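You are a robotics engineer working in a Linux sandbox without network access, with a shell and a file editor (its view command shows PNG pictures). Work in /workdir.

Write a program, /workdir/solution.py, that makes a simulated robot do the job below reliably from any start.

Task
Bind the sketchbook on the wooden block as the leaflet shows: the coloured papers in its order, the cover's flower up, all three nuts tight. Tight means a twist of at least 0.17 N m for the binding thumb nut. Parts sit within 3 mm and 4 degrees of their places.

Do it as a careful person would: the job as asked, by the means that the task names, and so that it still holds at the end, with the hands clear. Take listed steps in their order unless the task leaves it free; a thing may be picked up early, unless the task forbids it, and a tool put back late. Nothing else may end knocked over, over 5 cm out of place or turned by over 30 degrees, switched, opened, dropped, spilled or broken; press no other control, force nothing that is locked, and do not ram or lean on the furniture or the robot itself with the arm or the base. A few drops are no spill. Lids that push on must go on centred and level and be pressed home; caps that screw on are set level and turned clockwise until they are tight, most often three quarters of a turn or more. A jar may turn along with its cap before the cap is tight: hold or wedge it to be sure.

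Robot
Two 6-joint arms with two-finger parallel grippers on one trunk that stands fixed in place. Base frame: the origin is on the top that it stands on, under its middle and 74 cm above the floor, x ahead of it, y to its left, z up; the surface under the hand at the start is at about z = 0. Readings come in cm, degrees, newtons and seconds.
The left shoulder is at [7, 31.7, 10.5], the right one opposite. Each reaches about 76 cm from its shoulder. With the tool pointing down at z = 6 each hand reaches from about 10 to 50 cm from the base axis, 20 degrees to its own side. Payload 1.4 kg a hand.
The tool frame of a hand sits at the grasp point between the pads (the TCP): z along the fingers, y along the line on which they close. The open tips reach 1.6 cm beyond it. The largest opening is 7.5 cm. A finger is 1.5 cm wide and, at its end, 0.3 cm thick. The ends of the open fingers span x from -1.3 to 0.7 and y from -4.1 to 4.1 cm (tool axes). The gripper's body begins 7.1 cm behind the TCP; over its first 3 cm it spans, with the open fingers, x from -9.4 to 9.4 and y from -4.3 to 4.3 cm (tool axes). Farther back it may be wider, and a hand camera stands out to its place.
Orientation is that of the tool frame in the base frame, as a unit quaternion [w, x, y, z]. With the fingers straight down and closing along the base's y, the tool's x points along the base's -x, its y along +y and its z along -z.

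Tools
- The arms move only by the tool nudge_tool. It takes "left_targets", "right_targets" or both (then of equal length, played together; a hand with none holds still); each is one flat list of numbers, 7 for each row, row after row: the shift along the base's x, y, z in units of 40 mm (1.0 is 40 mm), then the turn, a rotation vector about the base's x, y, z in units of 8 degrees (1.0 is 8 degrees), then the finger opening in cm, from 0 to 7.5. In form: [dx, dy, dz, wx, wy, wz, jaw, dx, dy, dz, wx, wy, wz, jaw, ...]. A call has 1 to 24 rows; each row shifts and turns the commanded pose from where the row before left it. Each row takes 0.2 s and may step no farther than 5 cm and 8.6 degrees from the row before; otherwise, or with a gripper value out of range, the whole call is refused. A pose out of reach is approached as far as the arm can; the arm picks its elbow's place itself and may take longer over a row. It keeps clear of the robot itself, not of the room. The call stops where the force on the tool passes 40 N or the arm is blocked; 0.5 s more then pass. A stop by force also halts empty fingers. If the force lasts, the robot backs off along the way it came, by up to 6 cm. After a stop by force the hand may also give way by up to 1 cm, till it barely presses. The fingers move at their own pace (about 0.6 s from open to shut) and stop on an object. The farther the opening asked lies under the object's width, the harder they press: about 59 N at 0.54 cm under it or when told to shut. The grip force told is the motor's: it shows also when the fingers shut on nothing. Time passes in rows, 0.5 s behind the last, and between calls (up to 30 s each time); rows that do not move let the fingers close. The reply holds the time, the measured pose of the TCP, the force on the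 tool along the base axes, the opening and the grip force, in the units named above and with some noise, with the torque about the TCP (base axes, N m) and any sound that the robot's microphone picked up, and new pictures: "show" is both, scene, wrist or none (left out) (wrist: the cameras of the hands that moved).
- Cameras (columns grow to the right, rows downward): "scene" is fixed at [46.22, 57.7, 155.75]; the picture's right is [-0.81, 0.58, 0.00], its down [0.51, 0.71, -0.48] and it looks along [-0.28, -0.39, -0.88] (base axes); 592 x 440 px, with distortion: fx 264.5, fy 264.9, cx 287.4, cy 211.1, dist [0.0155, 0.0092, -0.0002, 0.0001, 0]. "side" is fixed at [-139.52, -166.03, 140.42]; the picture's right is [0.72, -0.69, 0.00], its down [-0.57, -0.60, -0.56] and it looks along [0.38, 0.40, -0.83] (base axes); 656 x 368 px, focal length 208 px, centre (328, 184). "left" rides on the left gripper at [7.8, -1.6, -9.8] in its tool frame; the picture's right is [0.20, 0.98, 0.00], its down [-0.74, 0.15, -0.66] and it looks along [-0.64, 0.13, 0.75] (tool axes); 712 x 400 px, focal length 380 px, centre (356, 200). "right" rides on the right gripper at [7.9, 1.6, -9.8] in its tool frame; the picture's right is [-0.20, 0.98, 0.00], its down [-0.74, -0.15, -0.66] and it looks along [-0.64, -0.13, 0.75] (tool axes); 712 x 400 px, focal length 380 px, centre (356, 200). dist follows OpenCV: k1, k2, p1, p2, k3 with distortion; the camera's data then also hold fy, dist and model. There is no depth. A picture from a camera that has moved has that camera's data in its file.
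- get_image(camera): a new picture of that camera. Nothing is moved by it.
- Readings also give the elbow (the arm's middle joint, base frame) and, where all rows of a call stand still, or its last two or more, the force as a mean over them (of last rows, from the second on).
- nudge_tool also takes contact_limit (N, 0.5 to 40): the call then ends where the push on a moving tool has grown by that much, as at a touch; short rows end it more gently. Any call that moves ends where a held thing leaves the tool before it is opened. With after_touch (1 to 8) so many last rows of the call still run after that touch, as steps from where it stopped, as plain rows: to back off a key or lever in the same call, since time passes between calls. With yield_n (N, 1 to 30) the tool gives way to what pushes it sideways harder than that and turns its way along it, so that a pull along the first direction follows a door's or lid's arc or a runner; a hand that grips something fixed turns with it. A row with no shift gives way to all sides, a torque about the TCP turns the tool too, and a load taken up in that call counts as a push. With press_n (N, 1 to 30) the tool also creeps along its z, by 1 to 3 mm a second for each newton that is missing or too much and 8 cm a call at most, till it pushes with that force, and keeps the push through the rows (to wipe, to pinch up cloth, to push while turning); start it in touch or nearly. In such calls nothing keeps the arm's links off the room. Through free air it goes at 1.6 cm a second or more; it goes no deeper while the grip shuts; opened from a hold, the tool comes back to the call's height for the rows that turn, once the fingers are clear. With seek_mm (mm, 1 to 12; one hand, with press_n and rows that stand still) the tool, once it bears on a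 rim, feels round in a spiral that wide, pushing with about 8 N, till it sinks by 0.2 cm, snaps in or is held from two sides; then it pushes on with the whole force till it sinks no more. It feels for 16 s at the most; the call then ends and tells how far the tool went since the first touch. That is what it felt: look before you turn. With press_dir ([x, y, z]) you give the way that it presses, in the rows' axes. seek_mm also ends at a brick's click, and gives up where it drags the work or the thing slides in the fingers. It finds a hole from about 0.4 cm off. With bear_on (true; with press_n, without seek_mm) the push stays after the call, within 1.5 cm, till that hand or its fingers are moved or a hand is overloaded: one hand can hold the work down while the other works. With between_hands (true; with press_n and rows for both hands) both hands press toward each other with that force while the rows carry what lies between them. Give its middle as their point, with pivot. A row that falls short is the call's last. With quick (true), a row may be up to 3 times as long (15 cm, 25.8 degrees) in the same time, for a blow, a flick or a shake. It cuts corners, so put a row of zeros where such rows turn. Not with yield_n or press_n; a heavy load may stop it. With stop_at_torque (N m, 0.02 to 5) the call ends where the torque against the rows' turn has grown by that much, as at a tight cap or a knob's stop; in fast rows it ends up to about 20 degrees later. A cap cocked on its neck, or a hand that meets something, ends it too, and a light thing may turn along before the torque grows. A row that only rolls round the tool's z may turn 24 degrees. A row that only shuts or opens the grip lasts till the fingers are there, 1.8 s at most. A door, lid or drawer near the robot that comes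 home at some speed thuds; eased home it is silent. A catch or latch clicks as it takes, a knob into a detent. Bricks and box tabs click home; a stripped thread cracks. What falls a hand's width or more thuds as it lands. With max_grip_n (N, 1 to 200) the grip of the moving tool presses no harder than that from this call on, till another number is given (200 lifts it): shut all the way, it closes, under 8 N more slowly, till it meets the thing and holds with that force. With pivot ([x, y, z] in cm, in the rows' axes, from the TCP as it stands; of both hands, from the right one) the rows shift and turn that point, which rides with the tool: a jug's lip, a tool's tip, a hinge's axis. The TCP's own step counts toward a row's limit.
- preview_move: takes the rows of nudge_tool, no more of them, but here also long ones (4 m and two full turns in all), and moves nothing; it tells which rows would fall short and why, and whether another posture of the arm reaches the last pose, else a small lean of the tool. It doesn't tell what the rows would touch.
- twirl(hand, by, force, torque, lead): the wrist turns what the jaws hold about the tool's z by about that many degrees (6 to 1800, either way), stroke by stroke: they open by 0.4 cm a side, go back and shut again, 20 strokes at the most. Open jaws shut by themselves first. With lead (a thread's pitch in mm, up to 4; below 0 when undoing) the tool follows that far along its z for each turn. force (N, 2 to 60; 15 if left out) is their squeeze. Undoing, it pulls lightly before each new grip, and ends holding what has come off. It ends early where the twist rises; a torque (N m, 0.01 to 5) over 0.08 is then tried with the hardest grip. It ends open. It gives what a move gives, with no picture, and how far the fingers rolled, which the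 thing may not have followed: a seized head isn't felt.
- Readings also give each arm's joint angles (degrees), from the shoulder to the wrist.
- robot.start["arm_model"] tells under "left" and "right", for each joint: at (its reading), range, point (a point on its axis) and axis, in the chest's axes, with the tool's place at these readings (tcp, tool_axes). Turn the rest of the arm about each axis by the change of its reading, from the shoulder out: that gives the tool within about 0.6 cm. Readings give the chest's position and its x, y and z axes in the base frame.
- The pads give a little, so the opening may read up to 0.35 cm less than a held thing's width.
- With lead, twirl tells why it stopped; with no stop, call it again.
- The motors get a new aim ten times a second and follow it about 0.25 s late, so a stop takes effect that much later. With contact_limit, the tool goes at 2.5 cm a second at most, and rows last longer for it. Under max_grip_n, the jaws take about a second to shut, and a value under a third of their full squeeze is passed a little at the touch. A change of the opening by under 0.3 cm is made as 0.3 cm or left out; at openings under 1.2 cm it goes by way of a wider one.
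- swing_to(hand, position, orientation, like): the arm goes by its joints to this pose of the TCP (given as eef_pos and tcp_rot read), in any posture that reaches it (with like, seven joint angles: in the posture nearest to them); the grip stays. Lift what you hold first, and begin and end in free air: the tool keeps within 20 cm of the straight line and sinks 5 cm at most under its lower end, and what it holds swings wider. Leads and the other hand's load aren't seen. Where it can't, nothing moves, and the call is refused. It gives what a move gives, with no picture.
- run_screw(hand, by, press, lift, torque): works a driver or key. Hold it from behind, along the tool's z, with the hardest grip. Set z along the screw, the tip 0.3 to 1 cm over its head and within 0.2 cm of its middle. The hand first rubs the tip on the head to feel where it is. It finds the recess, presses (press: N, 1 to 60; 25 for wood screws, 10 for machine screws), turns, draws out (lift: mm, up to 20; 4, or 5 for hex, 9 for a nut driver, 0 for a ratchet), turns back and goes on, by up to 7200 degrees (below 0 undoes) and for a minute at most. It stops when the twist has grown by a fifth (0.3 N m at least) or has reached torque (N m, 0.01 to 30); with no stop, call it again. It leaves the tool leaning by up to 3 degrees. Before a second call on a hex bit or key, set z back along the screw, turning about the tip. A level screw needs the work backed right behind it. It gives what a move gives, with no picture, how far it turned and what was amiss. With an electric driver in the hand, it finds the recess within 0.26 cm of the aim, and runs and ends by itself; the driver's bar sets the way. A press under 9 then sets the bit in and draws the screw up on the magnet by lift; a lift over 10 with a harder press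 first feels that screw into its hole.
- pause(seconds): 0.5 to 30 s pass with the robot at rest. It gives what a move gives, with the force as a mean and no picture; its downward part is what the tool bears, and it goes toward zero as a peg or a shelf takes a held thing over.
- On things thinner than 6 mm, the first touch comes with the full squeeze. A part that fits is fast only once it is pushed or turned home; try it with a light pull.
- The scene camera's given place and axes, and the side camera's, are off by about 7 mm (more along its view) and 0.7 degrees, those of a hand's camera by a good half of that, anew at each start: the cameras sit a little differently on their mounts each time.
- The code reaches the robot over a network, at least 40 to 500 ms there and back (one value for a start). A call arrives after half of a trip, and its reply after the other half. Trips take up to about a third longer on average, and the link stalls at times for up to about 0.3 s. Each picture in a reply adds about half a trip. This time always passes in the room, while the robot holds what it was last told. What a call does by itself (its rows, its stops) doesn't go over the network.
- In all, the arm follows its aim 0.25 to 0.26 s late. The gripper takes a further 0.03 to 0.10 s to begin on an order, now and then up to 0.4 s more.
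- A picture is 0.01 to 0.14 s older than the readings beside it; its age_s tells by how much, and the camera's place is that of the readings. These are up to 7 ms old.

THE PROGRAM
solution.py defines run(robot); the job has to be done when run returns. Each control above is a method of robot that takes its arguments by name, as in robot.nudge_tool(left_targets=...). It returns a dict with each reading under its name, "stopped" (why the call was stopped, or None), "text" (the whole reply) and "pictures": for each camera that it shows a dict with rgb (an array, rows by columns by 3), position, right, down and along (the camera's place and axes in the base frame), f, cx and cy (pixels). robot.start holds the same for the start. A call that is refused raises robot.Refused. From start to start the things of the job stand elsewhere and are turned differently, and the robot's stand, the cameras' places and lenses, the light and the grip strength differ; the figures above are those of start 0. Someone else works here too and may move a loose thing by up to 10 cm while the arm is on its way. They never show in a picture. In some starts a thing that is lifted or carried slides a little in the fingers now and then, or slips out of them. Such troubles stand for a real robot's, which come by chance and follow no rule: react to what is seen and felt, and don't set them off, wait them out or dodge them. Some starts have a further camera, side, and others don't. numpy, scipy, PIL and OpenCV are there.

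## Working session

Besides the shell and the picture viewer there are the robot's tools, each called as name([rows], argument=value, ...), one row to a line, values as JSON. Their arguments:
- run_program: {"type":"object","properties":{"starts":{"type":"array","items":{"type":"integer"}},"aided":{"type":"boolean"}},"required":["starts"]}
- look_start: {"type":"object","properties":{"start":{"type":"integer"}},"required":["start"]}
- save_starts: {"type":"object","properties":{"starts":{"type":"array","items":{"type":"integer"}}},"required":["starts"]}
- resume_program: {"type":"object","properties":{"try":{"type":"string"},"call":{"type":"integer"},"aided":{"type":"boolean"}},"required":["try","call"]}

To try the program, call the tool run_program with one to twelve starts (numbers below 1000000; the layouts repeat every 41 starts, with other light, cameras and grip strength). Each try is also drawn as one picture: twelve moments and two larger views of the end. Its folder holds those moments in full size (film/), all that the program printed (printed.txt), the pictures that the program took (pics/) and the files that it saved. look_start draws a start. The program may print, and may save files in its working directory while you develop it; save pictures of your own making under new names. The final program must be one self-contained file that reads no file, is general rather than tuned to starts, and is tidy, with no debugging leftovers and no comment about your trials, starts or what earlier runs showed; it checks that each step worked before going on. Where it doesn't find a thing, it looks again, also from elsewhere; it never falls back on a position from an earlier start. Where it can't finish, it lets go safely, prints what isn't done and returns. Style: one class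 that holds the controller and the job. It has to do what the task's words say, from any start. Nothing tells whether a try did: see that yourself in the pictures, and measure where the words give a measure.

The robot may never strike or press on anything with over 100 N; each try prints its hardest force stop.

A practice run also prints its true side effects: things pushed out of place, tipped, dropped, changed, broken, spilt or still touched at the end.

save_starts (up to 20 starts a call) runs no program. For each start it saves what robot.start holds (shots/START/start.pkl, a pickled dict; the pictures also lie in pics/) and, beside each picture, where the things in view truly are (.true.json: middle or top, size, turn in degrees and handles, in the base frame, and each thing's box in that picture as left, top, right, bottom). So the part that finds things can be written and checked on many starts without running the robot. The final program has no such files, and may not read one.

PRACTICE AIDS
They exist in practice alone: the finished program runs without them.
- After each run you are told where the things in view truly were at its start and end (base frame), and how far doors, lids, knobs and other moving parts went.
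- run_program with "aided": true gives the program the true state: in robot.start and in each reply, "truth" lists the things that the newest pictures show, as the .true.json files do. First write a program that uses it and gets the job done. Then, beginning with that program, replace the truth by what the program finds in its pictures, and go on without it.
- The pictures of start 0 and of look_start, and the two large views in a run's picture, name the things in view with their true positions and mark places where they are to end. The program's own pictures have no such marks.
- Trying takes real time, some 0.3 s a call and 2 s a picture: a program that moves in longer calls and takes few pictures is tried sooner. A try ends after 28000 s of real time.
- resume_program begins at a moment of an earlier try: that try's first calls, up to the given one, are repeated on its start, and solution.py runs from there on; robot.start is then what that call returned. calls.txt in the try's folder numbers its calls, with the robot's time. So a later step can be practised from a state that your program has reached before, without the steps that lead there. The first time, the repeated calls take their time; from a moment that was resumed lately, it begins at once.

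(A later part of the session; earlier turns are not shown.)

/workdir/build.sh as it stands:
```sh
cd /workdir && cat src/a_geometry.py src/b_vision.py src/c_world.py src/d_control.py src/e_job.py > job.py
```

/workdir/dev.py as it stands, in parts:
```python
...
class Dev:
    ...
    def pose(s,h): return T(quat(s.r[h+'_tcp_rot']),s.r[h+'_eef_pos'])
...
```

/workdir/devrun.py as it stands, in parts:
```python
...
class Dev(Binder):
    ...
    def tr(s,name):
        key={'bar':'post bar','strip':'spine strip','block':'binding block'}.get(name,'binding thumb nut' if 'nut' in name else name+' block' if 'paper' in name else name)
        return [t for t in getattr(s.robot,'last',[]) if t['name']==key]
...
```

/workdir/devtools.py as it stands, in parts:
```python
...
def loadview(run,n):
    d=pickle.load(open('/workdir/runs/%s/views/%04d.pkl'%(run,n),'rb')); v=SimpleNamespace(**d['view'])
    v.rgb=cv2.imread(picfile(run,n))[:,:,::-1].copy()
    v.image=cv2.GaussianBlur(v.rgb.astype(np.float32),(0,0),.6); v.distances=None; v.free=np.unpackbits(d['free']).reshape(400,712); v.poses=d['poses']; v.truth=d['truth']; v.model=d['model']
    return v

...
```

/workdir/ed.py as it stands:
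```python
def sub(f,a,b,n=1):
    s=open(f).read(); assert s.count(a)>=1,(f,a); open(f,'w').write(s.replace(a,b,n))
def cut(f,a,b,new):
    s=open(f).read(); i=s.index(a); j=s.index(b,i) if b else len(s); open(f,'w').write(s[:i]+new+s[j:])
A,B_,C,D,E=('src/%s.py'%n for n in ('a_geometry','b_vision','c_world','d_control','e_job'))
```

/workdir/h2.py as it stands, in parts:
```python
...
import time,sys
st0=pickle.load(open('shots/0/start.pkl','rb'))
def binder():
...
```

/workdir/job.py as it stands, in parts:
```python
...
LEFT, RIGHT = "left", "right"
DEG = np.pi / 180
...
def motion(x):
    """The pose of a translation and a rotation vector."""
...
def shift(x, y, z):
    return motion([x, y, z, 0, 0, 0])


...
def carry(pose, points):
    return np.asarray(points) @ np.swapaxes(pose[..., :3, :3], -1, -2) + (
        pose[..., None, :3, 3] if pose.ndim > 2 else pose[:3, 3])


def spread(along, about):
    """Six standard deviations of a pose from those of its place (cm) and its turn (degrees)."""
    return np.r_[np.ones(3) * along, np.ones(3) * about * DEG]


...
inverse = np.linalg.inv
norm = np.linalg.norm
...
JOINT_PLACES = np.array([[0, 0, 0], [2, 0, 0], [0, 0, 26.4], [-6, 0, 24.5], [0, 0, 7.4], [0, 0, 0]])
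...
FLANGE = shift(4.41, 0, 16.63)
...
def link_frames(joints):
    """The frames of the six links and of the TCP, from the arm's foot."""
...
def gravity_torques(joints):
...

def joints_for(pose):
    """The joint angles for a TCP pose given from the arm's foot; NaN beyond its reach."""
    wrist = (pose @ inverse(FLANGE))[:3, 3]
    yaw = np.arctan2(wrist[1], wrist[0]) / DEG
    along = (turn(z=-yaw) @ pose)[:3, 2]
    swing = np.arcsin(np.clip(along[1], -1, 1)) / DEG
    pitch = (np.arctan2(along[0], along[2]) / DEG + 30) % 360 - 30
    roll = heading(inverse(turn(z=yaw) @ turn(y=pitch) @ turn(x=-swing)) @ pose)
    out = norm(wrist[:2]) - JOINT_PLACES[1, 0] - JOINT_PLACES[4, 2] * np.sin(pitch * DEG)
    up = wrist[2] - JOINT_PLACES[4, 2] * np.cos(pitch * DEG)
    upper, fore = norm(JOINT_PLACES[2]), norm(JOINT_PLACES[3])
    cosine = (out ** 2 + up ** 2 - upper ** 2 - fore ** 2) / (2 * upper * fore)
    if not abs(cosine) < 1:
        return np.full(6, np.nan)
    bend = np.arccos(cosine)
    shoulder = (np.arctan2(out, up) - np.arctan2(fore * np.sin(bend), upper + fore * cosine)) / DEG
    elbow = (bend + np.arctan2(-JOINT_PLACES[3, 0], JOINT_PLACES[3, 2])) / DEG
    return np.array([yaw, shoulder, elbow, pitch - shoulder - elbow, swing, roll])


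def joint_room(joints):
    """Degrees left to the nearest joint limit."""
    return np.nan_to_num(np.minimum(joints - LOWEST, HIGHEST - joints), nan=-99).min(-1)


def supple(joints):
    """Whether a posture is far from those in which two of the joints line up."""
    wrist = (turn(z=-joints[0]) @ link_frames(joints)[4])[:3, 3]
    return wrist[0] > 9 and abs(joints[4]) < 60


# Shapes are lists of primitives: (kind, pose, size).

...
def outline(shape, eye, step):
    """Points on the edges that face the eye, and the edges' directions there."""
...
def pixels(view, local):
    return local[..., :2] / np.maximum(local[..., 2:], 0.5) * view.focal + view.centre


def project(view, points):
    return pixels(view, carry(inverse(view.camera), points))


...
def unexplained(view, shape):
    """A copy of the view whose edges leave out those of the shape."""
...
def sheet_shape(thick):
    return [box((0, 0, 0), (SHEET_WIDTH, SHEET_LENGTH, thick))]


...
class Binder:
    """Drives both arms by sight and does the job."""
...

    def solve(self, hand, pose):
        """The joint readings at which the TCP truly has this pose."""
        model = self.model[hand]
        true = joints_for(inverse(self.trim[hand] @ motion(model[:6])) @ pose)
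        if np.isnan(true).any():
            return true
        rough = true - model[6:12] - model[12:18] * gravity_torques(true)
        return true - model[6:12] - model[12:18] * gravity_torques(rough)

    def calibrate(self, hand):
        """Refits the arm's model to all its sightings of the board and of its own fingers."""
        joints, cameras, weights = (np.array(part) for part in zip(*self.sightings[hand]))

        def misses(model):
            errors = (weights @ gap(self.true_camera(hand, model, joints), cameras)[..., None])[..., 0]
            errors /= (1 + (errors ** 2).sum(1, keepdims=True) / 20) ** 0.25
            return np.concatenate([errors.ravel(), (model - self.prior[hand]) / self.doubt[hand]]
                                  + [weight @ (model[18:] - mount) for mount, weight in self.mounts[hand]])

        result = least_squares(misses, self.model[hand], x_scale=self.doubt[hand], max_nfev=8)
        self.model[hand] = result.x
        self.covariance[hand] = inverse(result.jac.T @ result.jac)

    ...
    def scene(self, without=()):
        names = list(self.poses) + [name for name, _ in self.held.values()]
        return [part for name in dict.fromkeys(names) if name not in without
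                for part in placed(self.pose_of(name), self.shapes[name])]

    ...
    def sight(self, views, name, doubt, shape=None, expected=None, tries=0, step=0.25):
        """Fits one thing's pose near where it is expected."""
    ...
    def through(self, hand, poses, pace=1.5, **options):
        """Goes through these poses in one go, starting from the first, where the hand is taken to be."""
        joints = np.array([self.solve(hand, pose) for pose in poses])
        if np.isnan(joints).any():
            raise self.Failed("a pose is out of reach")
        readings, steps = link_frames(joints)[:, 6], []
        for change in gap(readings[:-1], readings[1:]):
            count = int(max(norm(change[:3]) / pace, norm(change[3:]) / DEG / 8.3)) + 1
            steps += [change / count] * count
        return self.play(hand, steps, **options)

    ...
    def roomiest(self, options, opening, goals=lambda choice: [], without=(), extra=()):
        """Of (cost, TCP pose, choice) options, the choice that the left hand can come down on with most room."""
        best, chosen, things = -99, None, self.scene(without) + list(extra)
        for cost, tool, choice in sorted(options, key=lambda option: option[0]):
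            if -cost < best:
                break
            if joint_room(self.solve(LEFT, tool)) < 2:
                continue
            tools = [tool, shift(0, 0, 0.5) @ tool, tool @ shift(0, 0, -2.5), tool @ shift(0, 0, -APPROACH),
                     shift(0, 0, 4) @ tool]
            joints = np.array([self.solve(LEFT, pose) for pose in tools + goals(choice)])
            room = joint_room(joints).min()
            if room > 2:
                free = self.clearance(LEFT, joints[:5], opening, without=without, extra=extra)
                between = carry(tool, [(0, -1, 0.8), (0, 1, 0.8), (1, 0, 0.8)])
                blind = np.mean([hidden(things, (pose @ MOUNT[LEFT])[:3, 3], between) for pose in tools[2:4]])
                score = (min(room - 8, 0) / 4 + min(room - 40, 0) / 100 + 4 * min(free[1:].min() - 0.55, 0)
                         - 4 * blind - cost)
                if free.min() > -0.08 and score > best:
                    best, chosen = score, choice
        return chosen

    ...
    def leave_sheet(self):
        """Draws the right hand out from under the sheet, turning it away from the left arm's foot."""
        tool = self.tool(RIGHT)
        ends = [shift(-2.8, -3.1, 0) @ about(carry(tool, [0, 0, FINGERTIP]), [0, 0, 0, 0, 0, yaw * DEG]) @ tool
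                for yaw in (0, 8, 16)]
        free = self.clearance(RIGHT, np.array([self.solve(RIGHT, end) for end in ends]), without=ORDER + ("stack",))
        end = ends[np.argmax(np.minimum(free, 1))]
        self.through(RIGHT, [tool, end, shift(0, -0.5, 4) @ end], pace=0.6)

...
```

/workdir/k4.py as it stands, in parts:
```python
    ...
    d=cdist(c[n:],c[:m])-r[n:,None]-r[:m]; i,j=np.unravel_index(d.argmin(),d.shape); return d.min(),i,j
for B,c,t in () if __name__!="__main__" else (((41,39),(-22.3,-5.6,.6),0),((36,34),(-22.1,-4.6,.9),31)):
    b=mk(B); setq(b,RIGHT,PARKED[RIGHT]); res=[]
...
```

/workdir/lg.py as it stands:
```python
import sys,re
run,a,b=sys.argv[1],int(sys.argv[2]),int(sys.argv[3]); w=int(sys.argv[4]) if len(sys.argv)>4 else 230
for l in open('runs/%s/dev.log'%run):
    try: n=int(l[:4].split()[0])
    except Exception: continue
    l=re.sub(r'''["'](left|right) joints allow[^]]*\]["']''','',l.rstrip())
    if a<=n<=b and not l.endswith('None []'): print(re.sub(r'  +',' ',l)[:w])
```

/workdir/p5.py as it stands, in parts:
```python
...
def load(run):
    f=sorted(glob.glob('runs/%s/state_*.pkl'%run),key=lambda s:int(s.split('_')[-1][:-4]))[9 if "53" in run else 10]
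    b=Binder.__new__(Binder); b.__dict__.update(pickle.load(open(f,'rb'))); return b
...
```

```bash
cd /workdir; ls runs/020_start92/film; sed -n 24,30p runs/020_start92/calls.txt | cut -c1-200; python3 lg.py 019_start92 288 296 200; grep -h "through left 6" runs/019_*/dev.log | awk '{print}' | sed 's/.*err//' | sort -t'F' -k2 | awk '{print}' | cut -c1-70 | python3 -c "
import sys,re,numpy as np
R=[list(map(float,re.findall(r'-?\d+\.?\d*',l)))[:9] for l in sys.stdin]; R=np.array(R); print(len(R),R.mean(0).round(2),R.std(0).round(2),np.abs(R).max(0))"
```

```text
00_0s.png
01_10s.png
02_15s.png
03_28s.png
04_36s.png
05_47s.png
06_53s.png
07_66s.png
08_72s.png
09_85s.png
10_91s.png
11_101s.png
24 41.5 s nudge_tool
25 42.8 s nudge_tool
26 45.2 s nudge_tool
27 46.6 s nudge_tool
28 48.3 s pause
29 49.7 s nudge_tool
30 51.3 s nudge_tool
288 jaws left 2.6 F[-1. -2. -2.] T[ 0.05 -0.05 -0.02] w2.62 g 0.1
288 route left 0 vias to [ -4. 1. 98. 79. -34. 85.] 0.1s
291 locate left 0.92 550 [0.00 0.12 -0.02 | 0.09 0.00 0.04]
291 sight blue paper 0.99 245 at [-7.19 -25.51 6.81 | 0.06 89.84 -0.04] d [0.01 -0.01 0.01 | 0.01 -0.16 -0.06] truth [ -7.2 -25.5 6.8] y90 t90
293 line left [ -7.2 -19.71 11.11] err [-0.05 -0.05 -0.08 | -0.04 0.24 -0.17] F[ 1. -0. 0.] T[ 0.02 -0.01 -0.03] w2.62 room 24
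294 jaws left 0 F[-1. 1. 0.] T[ 0.03 -0.02 -0.02] w0.42 g 54.5
295 !! nudge_tool stopped in row 15 (left hand): the held thing left the tool; the commanded pose is now the measured one []
295 TROUBLE the blue paper slipped out of the left hand
296 jaws left 1.0 F[ 0. -0. -1.] T[0.04 0. 0.01] w1.00 g 0.0
68 [-0.12  0.   -0.26 -0.06  0.7  -0.    0.9   0.38 -0.19] [0.12 0.17 0.13 0.47 0.35 0.21 1.26 0.77 1.44] [0.41 0.36 0.53 0.99 1.31 0.48 3.   2.   4.  ]
```

View /workdir/runs/020_start92/film.png

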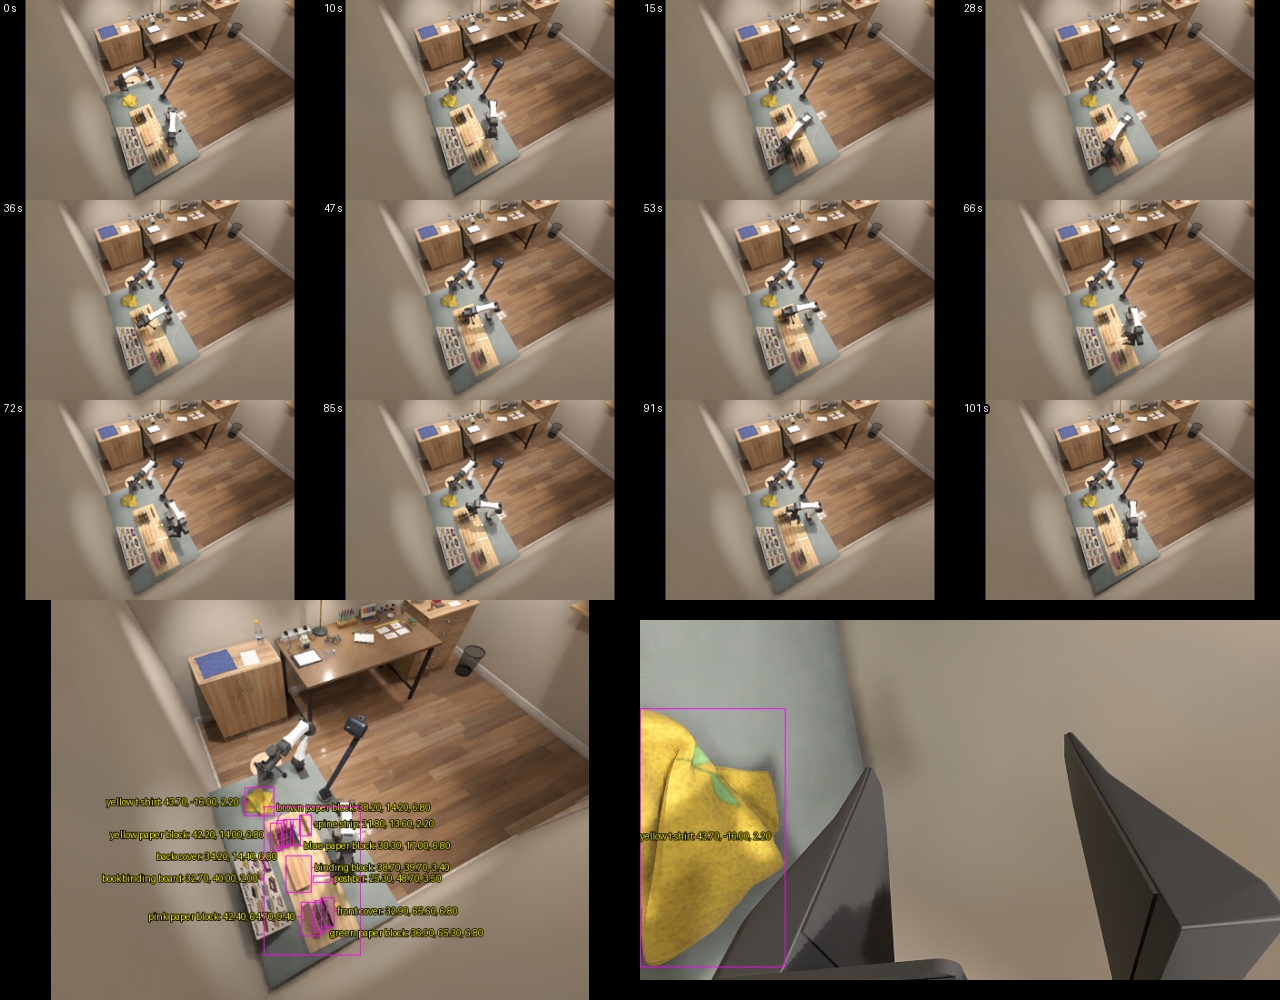

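```bash
cd /workdir; cat > k6.py <<'E'
from devtools import *
import sys
KEY=lambda n: n+' block' if 'paper' in n else n
def drops(run):
    out=[]
    for l in open('runs/%s/dev.log'%run):
        if 'DROP' in l:
            p=l.split('DROP ')[1]; n=p.split(' [')[0].rsplit(' ',1)[0]; x=np.array([float(t) for t in p.split('[')[1].replace('|','').replace(']','').split()]); x[3:]*=DEG; out.append((n,motion(x)))
    return out
def tour(run): return [loadview(run,n) for n in sorted(int(f[:4]) for f in os.listdir('runs/%s/views'%run))[2:]]
def truth(vs,n):
    B=[t for v in vs for t in v.truth if t['name']=='binding block'][0]['centre']
    t=[t for v in vs for t in v.truth if t['name']==KEY(n)]
    return (np.array(t[-1]['centre'])-[B[0],B[1],0],t[-1]['yaw'],t[-1]['tilt'],t[-1]['foot_top_z']) if t else None
RUNS=['020_start%d'%r for r in (82,83,84,85,87,88,89,90,91,93)]
if __name__=='__main__':
  ims=[]
  for run in RUNS:
    vs=tour(run)
    for n,P in drops(run):
        t=truth(vs,n); print(run,n,'h %.0f'%(P[2,3]-6.8),t)
        if t is None or abs(t[0][2]-6.8)<.15: continue
        v=min(vs,key=lambda v:norm((project(v,t[0][None])[0]-[356,150])*[1,1.5])); u=project(v,t[0][None])[0]
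        im=(255*(v.rgb[:,:,::-1]/255.)**.75).astype(np.uint8); x=int(np.clip(u[0]-180,0,712-360)); y=int(np.clip(u[1]-140,0,400-280)); im=im[y:y+280,x:x+360].copy()
        cv2.putText(im,'%s %s t%d'%(run[-2:],n[:6],t[2]),(4,16),0,.55,(0,255,255),2); ims.append(im)
  while len(ims)%4: ims.append(ims[0]*0)
  cv2.imwrite('m.png',np.vstack([np.hstack(ims[i:i+4]) for i in range(0,len(ims),4)]))
E
python3 k6.py
```

```text
020_start82 green paper h 14 (array([-3.1, 18. ,  7.8]), 74.0, 54, [0.9, 14.8])
020_start82 brown paper h 5 (array([  0.8, -25.1,   6.8]), 90.0, 90, [0.9, 12.7])
020_start83 green paper h 4 (array([-3.2, 24.3,  6.8]), 90.0, 90, [0.9, 12.7])
020_start83 yellow paper h 11 (array([  7.1, -19.4,   3.5]), 98.0, 14, [1.2, 5.8])
020_start84 green paper h 14 (array([-4.6, 19.6,  8.9]), 116.0, 123, [0.9, 16.9])
020_start84 blue paper h 13 (array([-19.7, -20.7,   1.9]), 47.0, 169, [0.0, 3.8])
020_start85 green paper h 8 (array([-1.6, 25.2,  9.1]), 90.0, 59, [3.9, 14.3])
020_start85 back cover h 8 (array([ -5.9, -25.3,   9.5]), 90.0, 110, [3.9, 15.1])
020_start87 green paper h 14 (array([-13.6,  11. ,   1.2]), 179.0, 180, [0.9, 1.4])
020_start87 blue paper h 5 (array([ -7.2, -25.4,   6.8]), 90.0, 90, [0.9, 12.7])
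020_start88 green paper h 12 (array([-5.3, 19.9,  8.8]), 101.0, 114, [0.9, 16.6])
020_start88 back cover h 12 (array([ -1.7, -22.9,   9. ]), 93.0, 57, [3.5, 14.5])
020_start89 front cover h 13 (array([-9.8, 23. ,  3.7]), 90.0, 24, [0.9, 6.4])
020_start89 blue paper h 12 (array([ -9.7, -28.7,   4. ]), 87.0, 13, [2.4, 5.6])
020_start90 green paper h 12 (array([-5.4, 19.9,  8.7]), 100.0, 114, [0.9, 16.5])
020_start90 yellow paper h 9 (array([  2.5, -21.6,   9.1]), 85.0, 113, [2.1, 16.1])
020_start91 green paper h 14 (array([-3.6, 18.8,  8. ]), 104.0, 126, [0.9, 15.2])
020_start91 yellow paper h 14 (array([  7.7, -20. ,   3.2]), 104.0, 150, [0.0, 6.4])
020_start93 front cover h 9 (array([-13.6,  24.4,   5.2]), 95.0, 169, [3.9, 6.5])
020_start93 brown paper h 8 (array([ -1.6, -23.4,   9.2]), 88.0, 114, [3.0, 15.4])
```

View /workdir/m.png

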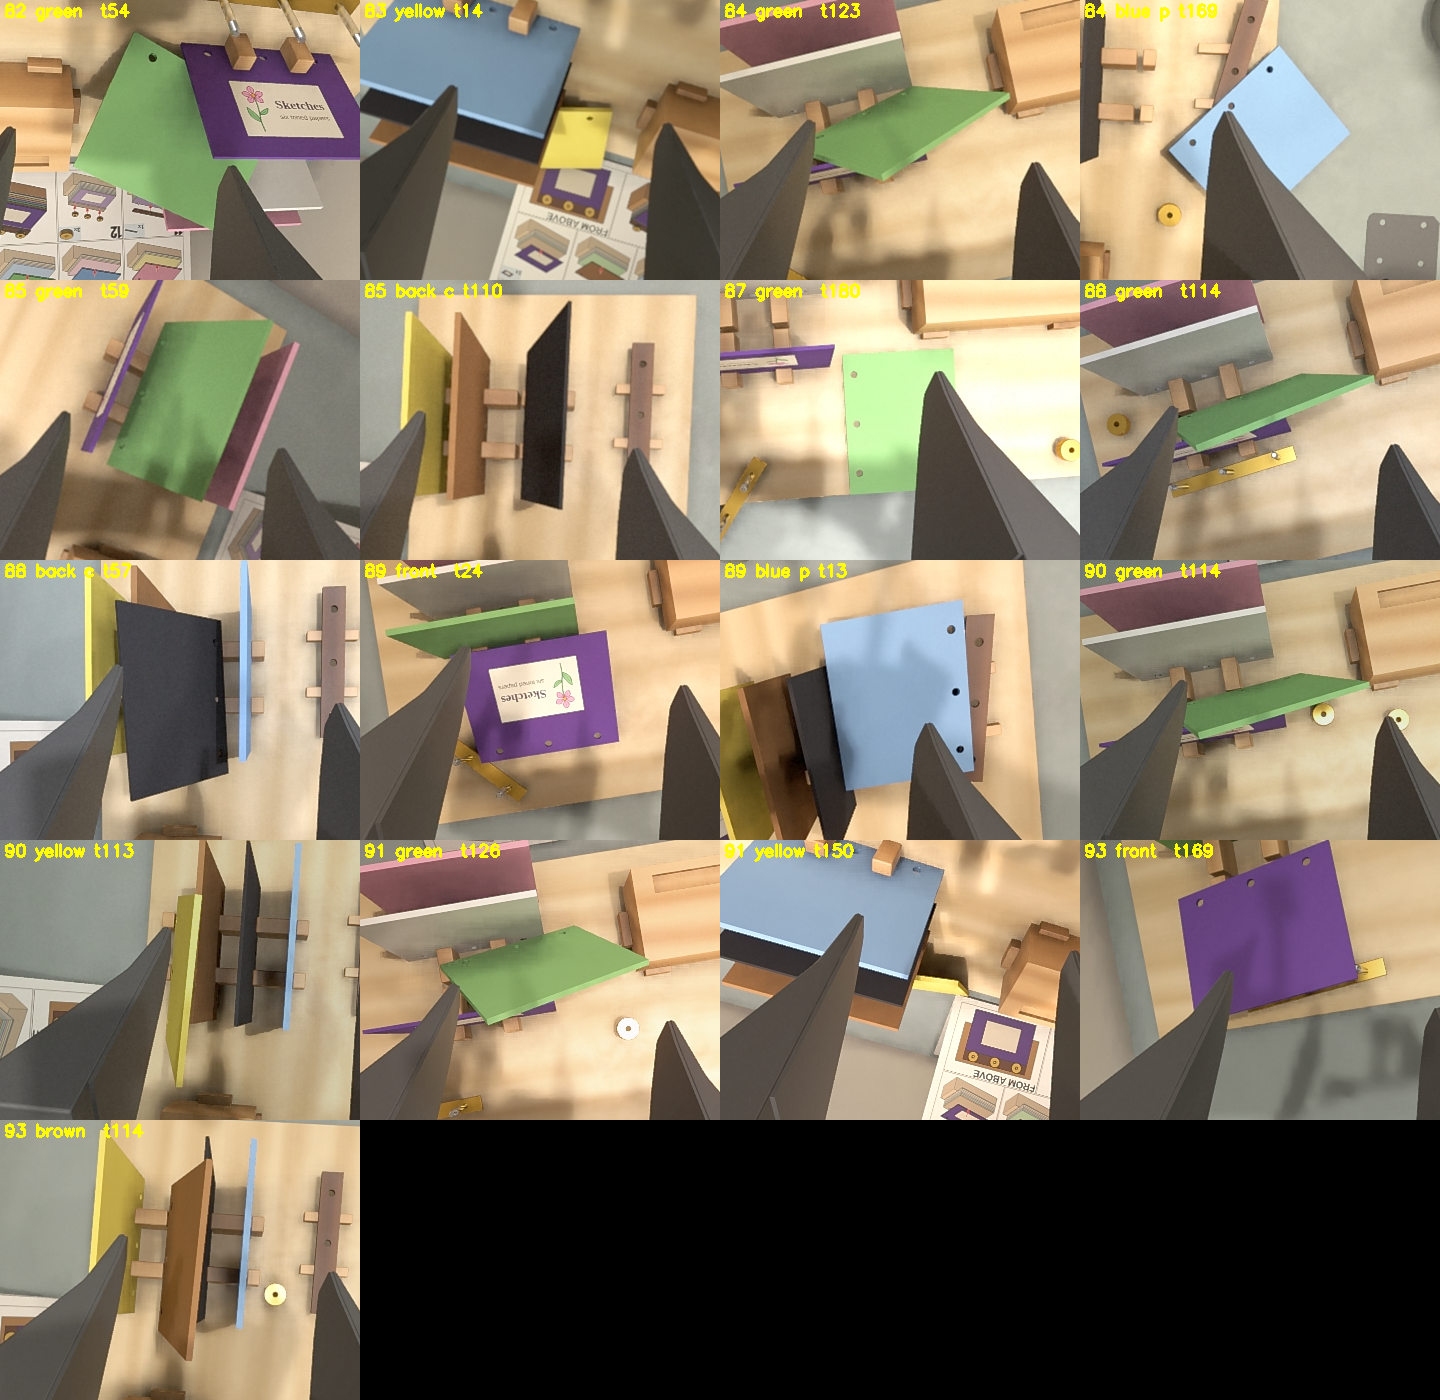

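```bash
cd /workdir; python3 - <<'E'
from devtools import *
for run in ('019_start92','020_start92'):
    ns=sorted(int(f[:4]) for f in os.listdir('runs/%s/views'%run))
    for n in [k for k in ns if 285<k<312 or run[2]=='0' and k<40]:
        d=pickle.load(open('runs/%s/views/%04d.pkl'%(run,n),'rb'))
        print(run,n,[(t['name'][:5],t['centre'],t['yaw'],t['tilt']) for t in d['truth'] if t['name'][:4] in('blue','book')])
E
grep -h "through left 6" runs/01[56]*/dev.log | wc -l; grep -l "slipped" runs/*/dev.log; for r in runs/016*; do echo -n "$r "; grep -c MARK $r/dev.log; done | tr '\n' ' '; grep -h -A3 "sight blue paper .* at \[-7" runs/016*/dev.log | grep through | cut -c1-130
```

```text
019_start92 287 [('blue ', [33.8, 13.5, 6.8], 90.0, 90), ('bookb', [61.7, 41.0, 13.3], -91.0, 0), ('bookb', [35.0, 39.0, 2.0], -90.0, 0)]
019_start92 291 [('blue ', [33.8, 13.5, 6.8], 90.0, 90), ('bookb', [35.0, 39.0, 2.0], -90.0, 0), ('bookb', [61.7, 41.0, 13.3], -91.0, 0)]
019_start92 299 [('blue ', [28.5, 17.8, 3.2], 72.0, 165), ('bookb', [35.0, 39.0, 2.0], -90.0, 0), ('bookb', [61.7, 41.0, 13.3], -91.0, 0)]
019_start92 302 [('blue ', [28.5, 17.8, 3.2], 72.0, 165), ('bookb', [35.0, 39.0, 2.0], -90.0, 0), ('bookb', [61.7, 41.0, 13.3], -91.0, 0)]
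019_start92 305 [('blue ', [28.5, 17.8, 3.2], 72.0, 165), ('bookb', [35.0, 39.0, 2.0], -90.0, 0), ('bookb', [61.7, 41.0, 13.3], -91.0, 0)]
020_start92 9 [('blue ', [33.8, 13.5, 6.8], 90.0, 90), ('bookb', [61.7, 41.0, 13.3], -91.0, 0), ('bookb', [35.0, 39.0, 2.0], -90.0, 0)]
020_start92 22 [('blue ', [33.8, 13.5, 6.8], 90.0, 90), ('bookb', [35.0, 39.0, 2.0], -90.0, 0), ('bookb', [61.7, 41.0, 13.3], -91.0, 0)]
020_start92 34 [('blue ', [30.3, 17.0, 6.8], 87.0, 90), ('bookb', [32.7, 40.0, 2.0], -93.0, 0), ('bookb', [61.7, 41.0, 13.3], -91.0, 0)]
020_start92 36 [('blue ', [30.3, 17.0, 6.8], 87.0, 90), ('bookb', [32.7, 40.0, 2.0], -93.0, 0), ('bookb', [61.7, 41.0, 13.3], -91.0, 0)]
020_start92 38 [('blue ', [30.3, 17.0, 6.8], 87.0, 90), ('bookb', [32.7, 40.0, 2.0], -93.0, 0)]
46
runs/019_start82/dev.log
runs/019_start84/dev.log
runs/019_start92/dev.log
runs/016_start46 5 runs/016_start49 0 runs/016_start53 11 runs/016_start54 10 runs/016_start55 0 runs/016_start56 7 runs/016_start58 0 runs/016_start62 12 runs/016_start65 0 runs/016_start72 12 runs/016_start74 13 runs/016_start79 0 252  through left 6 err [-0.07 0.12 -0.31 | 0.57 0.65 -0.20] F[-1.  0. -3.] T[ 0.01 -0.03 -0.02] w0.43 g 50.7
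283  through left 6 err [-0.11 -0.15 -0.16 | 0.30 0.33 -0.29] F[ 0.  1. -2.] T[ 0.04 -0.02 -0.06] w0.42 g 56.1
298  through left 6 err [-0.18 0.06 -0.28 | 0.82 0.52 0.13] F[ 1.  0. -0.] T[ 0.03  0.   -0.02] w0.43 g 51.6
269  through left 6 err [-0.08 0.08 -0.15 | 0.63 0.91 -0.02] F[ 1.  0. -1.] T[ 0.08  0.04 -0.01] w0.44 g 53.8
263  through left 6 err [-0.13 0.19 -0.24 | 0.73 0.67 -0.01] F[1. 1. 1.] T[ 0.09  0.04 -0.05] w0.43 g 52.9
```

```bash
cd /workdir; cat > e3.py <<'E'
from ed import *
cut(A if 'def joints_for' in open(A).read() else B_,'def joints_for','def joint_room','''def joints_for(pose):
    """The joint angles for TCP poses given from the arm's foot; NaN beyond its reach."""
    x, y, z = np.moveaxis((pose @ inverse(FLANGE))[..., :3, 3], -1, 0)
    yaw = np.arctan2(y, x)
    in_plane = np.moveaxis(motion(yaw[..., None] * [0, 0, 0, 0, 0, -1]) @ pose, (-2, -1), (0, 1))
    swing = np.arcsin(np.clip(in_plane[1, 2], -1, 1))
    pitch = (np.arctan2(in_plane[0, 2], in_plane[2, 2]) + 30 * DEG) % (2 * np.pi) - 30 * DEG
    roll = np.arctan2(in_plane[1, 0], in_plane[1, 1])
    out = np.hypot(x, y) - JOINT_PLACES[1, 0] - JOINT_PLACES[4, 2] * np.sin(pitch)
    up = z - JOINT_PLACES[4, 2] * np.cos(pitch)
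    upper, fore = norm(JOINT_PLACES[2]), norm(JOINT_PLACES[3])
    cosine = (out ** 2 + up ** 2 - upper ** 2 - fore ** 2) / (2 * upper * fore)
    bend = np.arccos(np.where(np.abs(cosine) < 1, cosine, np.nan))
    shoulder = np.arctan2(out, up) - np.arctan2(fore * np.sin(bend), upper + fore * cosine)
    elbow = bend + np.arctan2(-JOINT_PLACES[3, 0], JOINT_PLACES[3, 2])
    return np.stack([yaw, shoulder, elbow, pitch - shoulder - elbow, swing, roll], -1) / DEG


''')
cut(B_,'def supple','# Shapes are lists','''def supple(joints):
    """Which postures are far from those in which two of the joints line up."""
    in_plane = np.nan_to_num(joints) * [0, 1, 1, 1, 1, 1]
    return (link_frames(in_plane)[..., 4, 0, 3] > 9) & (np.abs(in_plane[..., 4]) < 60)


''')
cut(D,'    def solve(','    def calibrate(','''    def solve(self, hand, pose):
        """The joint readings at which the TCP truly has this pose, or each of these poses."""
        model = self.model[hand]
        joints = true = joints_for(inverse(self.trim[hand] @ motion(model[:6])) @ np.asarray(pose))
        for _ in range(2):
            joints = true - model[6:12] - model[12:18] * gravity_torques(np.nan_to_num(joints))
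        return joints

''')
sub(D,'np.array([self.solve(hand, pose) for pose in poses])','self.solve(hand, poses)')
sub(E,'np.array([self.solve(LEFT, pose) for pose in tools + goals(choice)])','self.solve(LEFT, tools + goals(choice))')
sub(E,'np.array([self.solve(RIGHT, end) for end in ends])','self.solve(RIGHT, ends)')
E
cp job.py oldjob.py; python3 e3.py && sh build.sh && python3 - <<'E'
import job,oldjob,numpy as np,time
q=np.random.default_rng(0).uniform(job.LOWEST,job.HIGHEST,(500,6)); M=job.link_frames(q)[:,6]
a=job.joints_for(M); b=np.array([oldjob.joints_for(m) for m in M]); print(np.nanmax(np.abs(a-b)),np.isnan(a).any(1).sum(),np.isnan(b).any(1).sum(),job.joints_for(M[0]),job.supple(q).mean(),job.supple(q[0]), job.joints_for(job.shift(100,0,0)))
E
cat > k7.py <<'E'
from k6 import *
import time
st=pickle.load(open('shots/0/start.pkl','rb'))
def load(run):
    b=Binder.__new__(Binder); b.__dict__.update(pickle.load(open('runs/019_%s/state_39.pkl'%run[4:],'rb'))); vs=tour(run); D=drops(run)
    for n,P in D: b.last_seen[n]=P; del b.poses[n]
    for v in vs: v.located=True
    return b,vs,D
def search(b,name,views,N=300000,log=0):
    rnd=np.random.default_rng(0)
    fresh=[unexplained(v,b.scene()) for v in views]
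    pts,dirs=outline(sheet_shape(0),np.array([0,0,40.]),3.5)
    def maps(v,w):
        near=np.maximum(0,1-v.distances/np.float32(w)); return np.array([(p-cv2.blur(p,(61,61))-.1)*v.free for p in near])
    def score(P,M):
        tot=0
        for v,m in zip(fresh,M):
            into=(inverse(v.camera)@P).astype(np.float32); s=pixels(v,carry(into,pts.astype(np.float32))); a=pixels(v,carry(into,(pts+.1*dirs).astype(np.float32)))-s
            way=np.round(np.arctan2(a[...,1],a[...,0])*8/np.pi).astype(int)%8
            tot=tot+m[way,np.round(s[...,1]).clip(0,399).astype(int),np.round(s[...,0]).clip(0,711).astype(int)].sum(-1)
        return tot
    P=motion(np.c_[np.zeros((N,3)),Rotation.random(N,0).as_rotvec()])
    low=np.abs(P[:,2,:2])@[5.9,7.4]
    P[:,:2,3]=b.last_seen[name][:2,3]+rnd.normal(0,8,(N,2)); P[:,2,3]=low+rnd.uniform(0,4.5,N)
    for w,keep,sig in ((22,1500,1.0),(16,600,.7),(11,300,.45),(8,150,.3),(5,150,.15),(4,150,0)):
        M=[maps(v,w) for v in fresh]
        s=np.concatenate([score(p,M) for p in np.array_split(P,len(P)//2000+1)]); o=np.argsort(-s)[:keep]; P=P[o]; s=s[o]
        if sig:
            J=rnd.normal(0,1,(keep*40,6))*spread(sig,7*sig); J[::40]=0; P=np.repeat(P,40,0)@motion(J)
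    return P,s
if __name__=='__main__':
  for run in RUNS[int(sys.argv[1])::2]:
    b,vs,D=load(run)
    for n,P0 in D:
        t=truth(vs,n); t0=time.time()
        def rem(v): l=carry(inverse(v.camera),P0[:3,3]*[1,1,0]+[0,0,4]); return norm(l[:2]*[1,1.8])/max(l[2],1)
        views=sorted(vs,key=rem)[:5]
        P,s=search(b,n,views)
        f=b.sight(views,n,spread(.3,2),expected=P[0])
        print(run,n,'%.1f'%s[0],'share %.2f %d'%(f.share,f.matched),'err',f.pose[:3,3]-t[0],'tilt %.0f/%d'%(np.degrees(np.arccos(f.pose[2,2])),t[2]),'%.0fs'%(time.time()-t0),flush=True)
E
export OMP_NUM_THREADS=1; python3 k7.py 0 > o0.txt 2>&1 & python3 k7.py 1 > o1.txt 2>&1; wait; cat o0.txt o1.txt
```

```text
2.3305801732931286e-12 1 1 [-141.65072755   14.45270272   47.42751934   46.54643141  -55.1355621
  -82.58968376] 0.448 False [ 0. nan nan nan  0.  0.]
020_start82 green paper 30.0 share 0.93 978 err [-0.01  0.02  0.07] tilt 126/54 5s
020_start82 brown paper 18.1 share 0.62 466 err [2.31 0.88 0.6 ] tilt 113/90 4s
020_start84 green paper 25.2 share 0.96 1121 err [-0.03 -0.02  0.02] tilt 57/123 5s
020_start84 blue paper 33.9 share 0.88 841 err [-0.03  0.04 -0.  ] tilt 169/169 4s
020_start87 green paper 26.1 share 0.99 789 err [-0.   -0.03 -0.07] tilt 0/180 5s
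020_start87 blue paper 26.9 share 0.98 1204 err [0.05 0.01 0.03] tilt 90/90 4s
020_start89 front cover 34.6 share 0.99 1037 err [ 0.04  0.04 -0.02] tilt 156/24 4s
020_start89 blue paper 27.8 share 0.95 996 err [0.02 0.   0.01] tilt 12/13 4s
020_start91 green paper 27.5 share 0.96 1148 err [-0.03  0.06  0.05] tilt 126/126 4s
020_start91 yellow paper 20.6 share 0.95 700 err [-0.   -0.06  0.01] tilt 30/150 4s
020_start83 green paper 20.7 share 0.97 871 err [-0.   -0.01 -0.  ] tilt 90/90 5s
020_start83 yellow paper 21.7 share 0.90 629 err [-0.01  0.04  0.02] tilt 166/14 4s
020_start85 green paper 22.2 share 0.92 813 err [ 0.05 -0.03 -0.02] tilt 121/59 4s
020_start85 back cover 28.2 share 0.95 906 err [-0.04 -0.02 -0.05] tilt 70/110 4s
020_start88 green paper 26.9 share 0.96 979 err [-0.06  0.02 -0.01] tilt 114/114 4s
020_start88 back cover 26.7 share 0.86 773 err [ 0.01 -0.01  0.01] tilt 123/57 4s
020_start90 green paper 23.7 share 0.97 1005 err [0.04 0.   0.05] tilt 114/114 4s
020_start90 yellow paper 17.7 share 1.00 676 err [ 0.04 -0.02  0.05] tilt 67/113 4s
020_start93 front cover 38.4 share 0.97 1064 err [-0.03  0.02  0.01] tilt 169/169 4s
020_start93 brown paper 24.7 share 0.95 934 err [0.04 0.03 0.01] tilt 66/114 4s
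```

```bash
cd /workdir; ls; wc -l src/*.py; cat src/a_geometry.py
```

```text
__pycache__
aik.py
armv.py
bar.txt
build.sh
c1.py
cal7.pkl
cams5.pkl
dev.py
devrun.py
devtools.py
e1.py
e2.py
e3.py
ed.py
f1.py
f2.py
f3.py
f4.py
f5.py
f6.py
f7.py
feas.py
feas2.py
finger.pkl
fitdim.py
g1.py
g10.py
g11.py
g12.py
g2.py
g3.py
g4.py
g5.py
g6.py
g7.py
g8.py
g9.py
h0.py
h1.py
h10.py
h11.py
h2.py
h2b.py
h3.py
h4.py
h5.py
h6.py
h7.py
h8.py
h9.py
h9b.py
job.py
k1.py
k2.py
k3.py
k4.py
k5.py
k6.py
k7.py
kin.py
layouts.pkl
lg.py
m.png
m2.png
mont.py
moved.py
o0.txt
o1.txt
oldjob.py
p1.py
p10.py
p2.py
p3.py
p4.py
p5.py
p6.py
p7.py
p8.py
p9.py
pics
probe_rows.pkl
runs
shots
solution.py
src
src_v1
src_v2
src_v3
start0
summ.py
summ2.py
summ3.py
t1.py
t2.py
t3.py
t4.py
t5.py
t6.py
t7.py
t8.py
t9.py
top.log
vis.py
zoom.py
  129 src/a_geometry.py
  268 src/b_vision.py
  196 src/c_world.py
  334 src/d_control.py
  582 src/e_job.py
 1509 total
"""Binds the sketchbook: post bar, covers and papers, spine strip, three thumb nuts.

Lengths are in cm and angles in degrees unless they belong to a rotation vector.
The work frame lies on the table under the middle of the block, x away from the robot.
"""
from contextlib import suppress
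from functools import partial
from types import SimpleNamespace

import cv2
import numpy as np
from scipy.optimize import least_squares
from scipy.spatial.distance import cdist
from scipy.spatial.transform import Rotation

LEFT, RIGHT = "left", "right"
DEG = np.pi / 180


# Rigid motions, as 4 x 4 matrices or stacks of them.

def motion(x):
    """The pose of a translation and a rotation vector."""
    x = np.asarray(x, float)
    pose = np.zeros(x.shape[:-1] + (4, 4))
    turn = Rotation.from_rotvec(x[..., 3:].reshape(-1, 3)).as_matrix()
    pose[..., :3, :3] = turn.reshape(x.shape[:-1] + (3, 3))
    pose[..., :3, 3] = x[..., :3]
    pose[..., 3, 3] = 1
    return pose


def gap(start, end):
    """Translation and rotation vector that lead from one pose to another, in the outer axes."""
    turn = end[..., :3, :3] @ np.swapaxes(start[..., :3, :3], -1, -2)
    vector = Rotation.from_matrix(turn.reshape(-1, 3, 3)).as_rotvec().reshape(turn.shape[:-1])
    return np.concatenate([end[..., :3, 3] - start[..., :3, 3], vector], -1)


def shift(x, y, z):
    return motion([x, y, z, 0, 0, 0])


def turn(x=0, y=0, z=0):
    return motion([0, 0, 0, x * DEG, y * DEG, z * DEG])


def axes(x, y, z, origin=(0, 0, 0)):
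    pose = shift(*origin)
    pose[:3, :3] = Rotation.from_matrix(np.array([x, y, z], float).T).as_matrix()
    return pose


def carry(pose, points):
    return np.asarray(points) @ np.swapaxes(pose[..., :3, :3], -1, -2) + (
        pose[..., None, :3, 3] if pose.ndim > 2 else pose[:3, 3])


def spread(along, about):
    """Six standard deviations of a pose from those of its place (cm) and its turn (degrees)."""
    return np.r_[np.ones(3) * along, np.ones(3) * about * DEG]


def heading(pose):
    return np.arctan2(pose[1, 0] - pose[0, 1], pose[0, 0] + pose[1, 1]) / DEG


inverse = np.linalg.inv
norm = np.linalg.norm
DOWN = turn(y=180)


# The arms. Joints: yaw, shoulder, elbow, wrist pitch, wrist swing, roll.

FOOT = {LEFT: (6.02, 30, 10.5), RIGHT: (6.02, -30, 10.5)}
JOINT_PLACES = np.array([[0, 0, 0], [2, 0, 0], [0, 0, 26.4], [-6, 0, 24.5], [0, 0, 7.4], [0, 0, 0]])
JOINT_AXES = np.array([[0, 0, 1], [0, 1, 0], [0, 1, 0], [0, 1, 0], [-1, 0, 0], [0, 0, 1]])
FLANGE = shift(4.41, 0, 16.63)
LOWEST = np.array([-140, -88, 2, -88, -88, -118])
HIGHEST = np.array([140, 118, 175, 88, 88, 118])
LINK_MASSES = np.array([0, 1.5, 1.0, 0.47, 0.4, 0.7])
LINK_CENTRES = np.array([[0, 0, 0], [0, 0, 13.2], [-3, 0, 12.2], [0, 0, 3.7], [0, 0, 1], [1.5, 0, 7]])
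MOUNT = {LEFT: motion(np.r_[7.87, -1.64, -9.79, np.array([-34.36, -28.0, 74.74]) * DEG]),
         RIGHT: motion(np.r_[7.84, 1.64, -9.81, np.array([-29.46, -36.25, 96.8]) * DEG])}


def link_frames(joints):
    """The frames of the six links and of the TCP, from the arm's foot."""
    turns = np.asarray(joints, float)[..., None] * DEG * JOINT_AXES
    steps = motion(np.concatenate([np.broadcast_to(JOINT_PLACES, turns.shape), turns], -1))
    frames = [steps[..., 0, :, :]]
    for k in range(1, 6):
        frames.append(frames[-1] @ steps[..., k, :, :])
    return np.stack(frames + [frames[-1] @ FLANGE], -3)


def gravity_torques(joints):
    frames = link_frames(joints)[..., :6, :, :]
    origins = frames[..., :3, 3]
    centres = origins + (frames[..., :3, :3] @ LINK_CENTRES[..., None])[..., 0]
    beyond = np.triu(np.ones((6, 6))) * LINK_MASSES
    levers = beyond @ centres - beyond.sum(1)[:, None] * origins
    hinges = (frames[..., :3, :3] @ JOINT_AXES[..., None])[..., 0]
    return (np.cross(levers, [0, 0, -0.0981]) * hinges).sum(-1)


def joints_for(pose):
    """The joint angles for TCP poses given from the arm's foot; NaN beyond its reach."""
    x, y, z = np.moveaxis((pose @ inverse(FLANGE))[..., :3, 3], -1, 0)
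    yaw = np.arctan2(y, x)
    in_plane = np.moveaxis(motion(yaw[..., None] * [0, 0, 0, 0, 0, -1]) @ pose, (-2, -1), (0, 1))
    swing = np.arcsin(np.clip(in_plane[1, 2], -1, 1))
    pitch = (np.arctan2(in_plane[0, 2], in_plane[2, 2]) + 30 * DEG) % (2 * np.pi) - 30 * DEG
    roll = np.arctan2(in_plane[1, 0], in_plane[1, 1])
    out = np.hypot(x, y) - JOINT_PLACES[1, 0] - JOINT_PLACES[4, 2] * np.sin(pitch)
    up = z - JOINT_PLACES[4, 2] * np.cos(pitch)
    upper, fore = norm(JOINT_PLACES[2]), norm(JOINT_PLACES[3])
    cosine = (out ** 2 + up ** 2 - upper ** 2 - fore ** 2) / (2 * upper * fore)
    bend = np.arccos(np.where(np.abs(cosine) < 1, cosine, np.nan))
    shoulder = np.arctan2(out, up) - np.arctan2(fore * np.sin(bend), upper + fore * cosine)
    elbow = bend + np.arctan2(-JOINT_PLACES[3, 0], JOINT_PLACES[3, 2])
    return np.stack([yaw, shoulder, elbow, pitch - shoulder - elbow, swing, roll], -1) / DEG


def joint_room(joints):
    """Degrees left to the nearest joint limit."""
    return np.nan_to_num(np.minimum(joints - LOWEST, HIGHEST - joints), nan=-99).min(-1)
```

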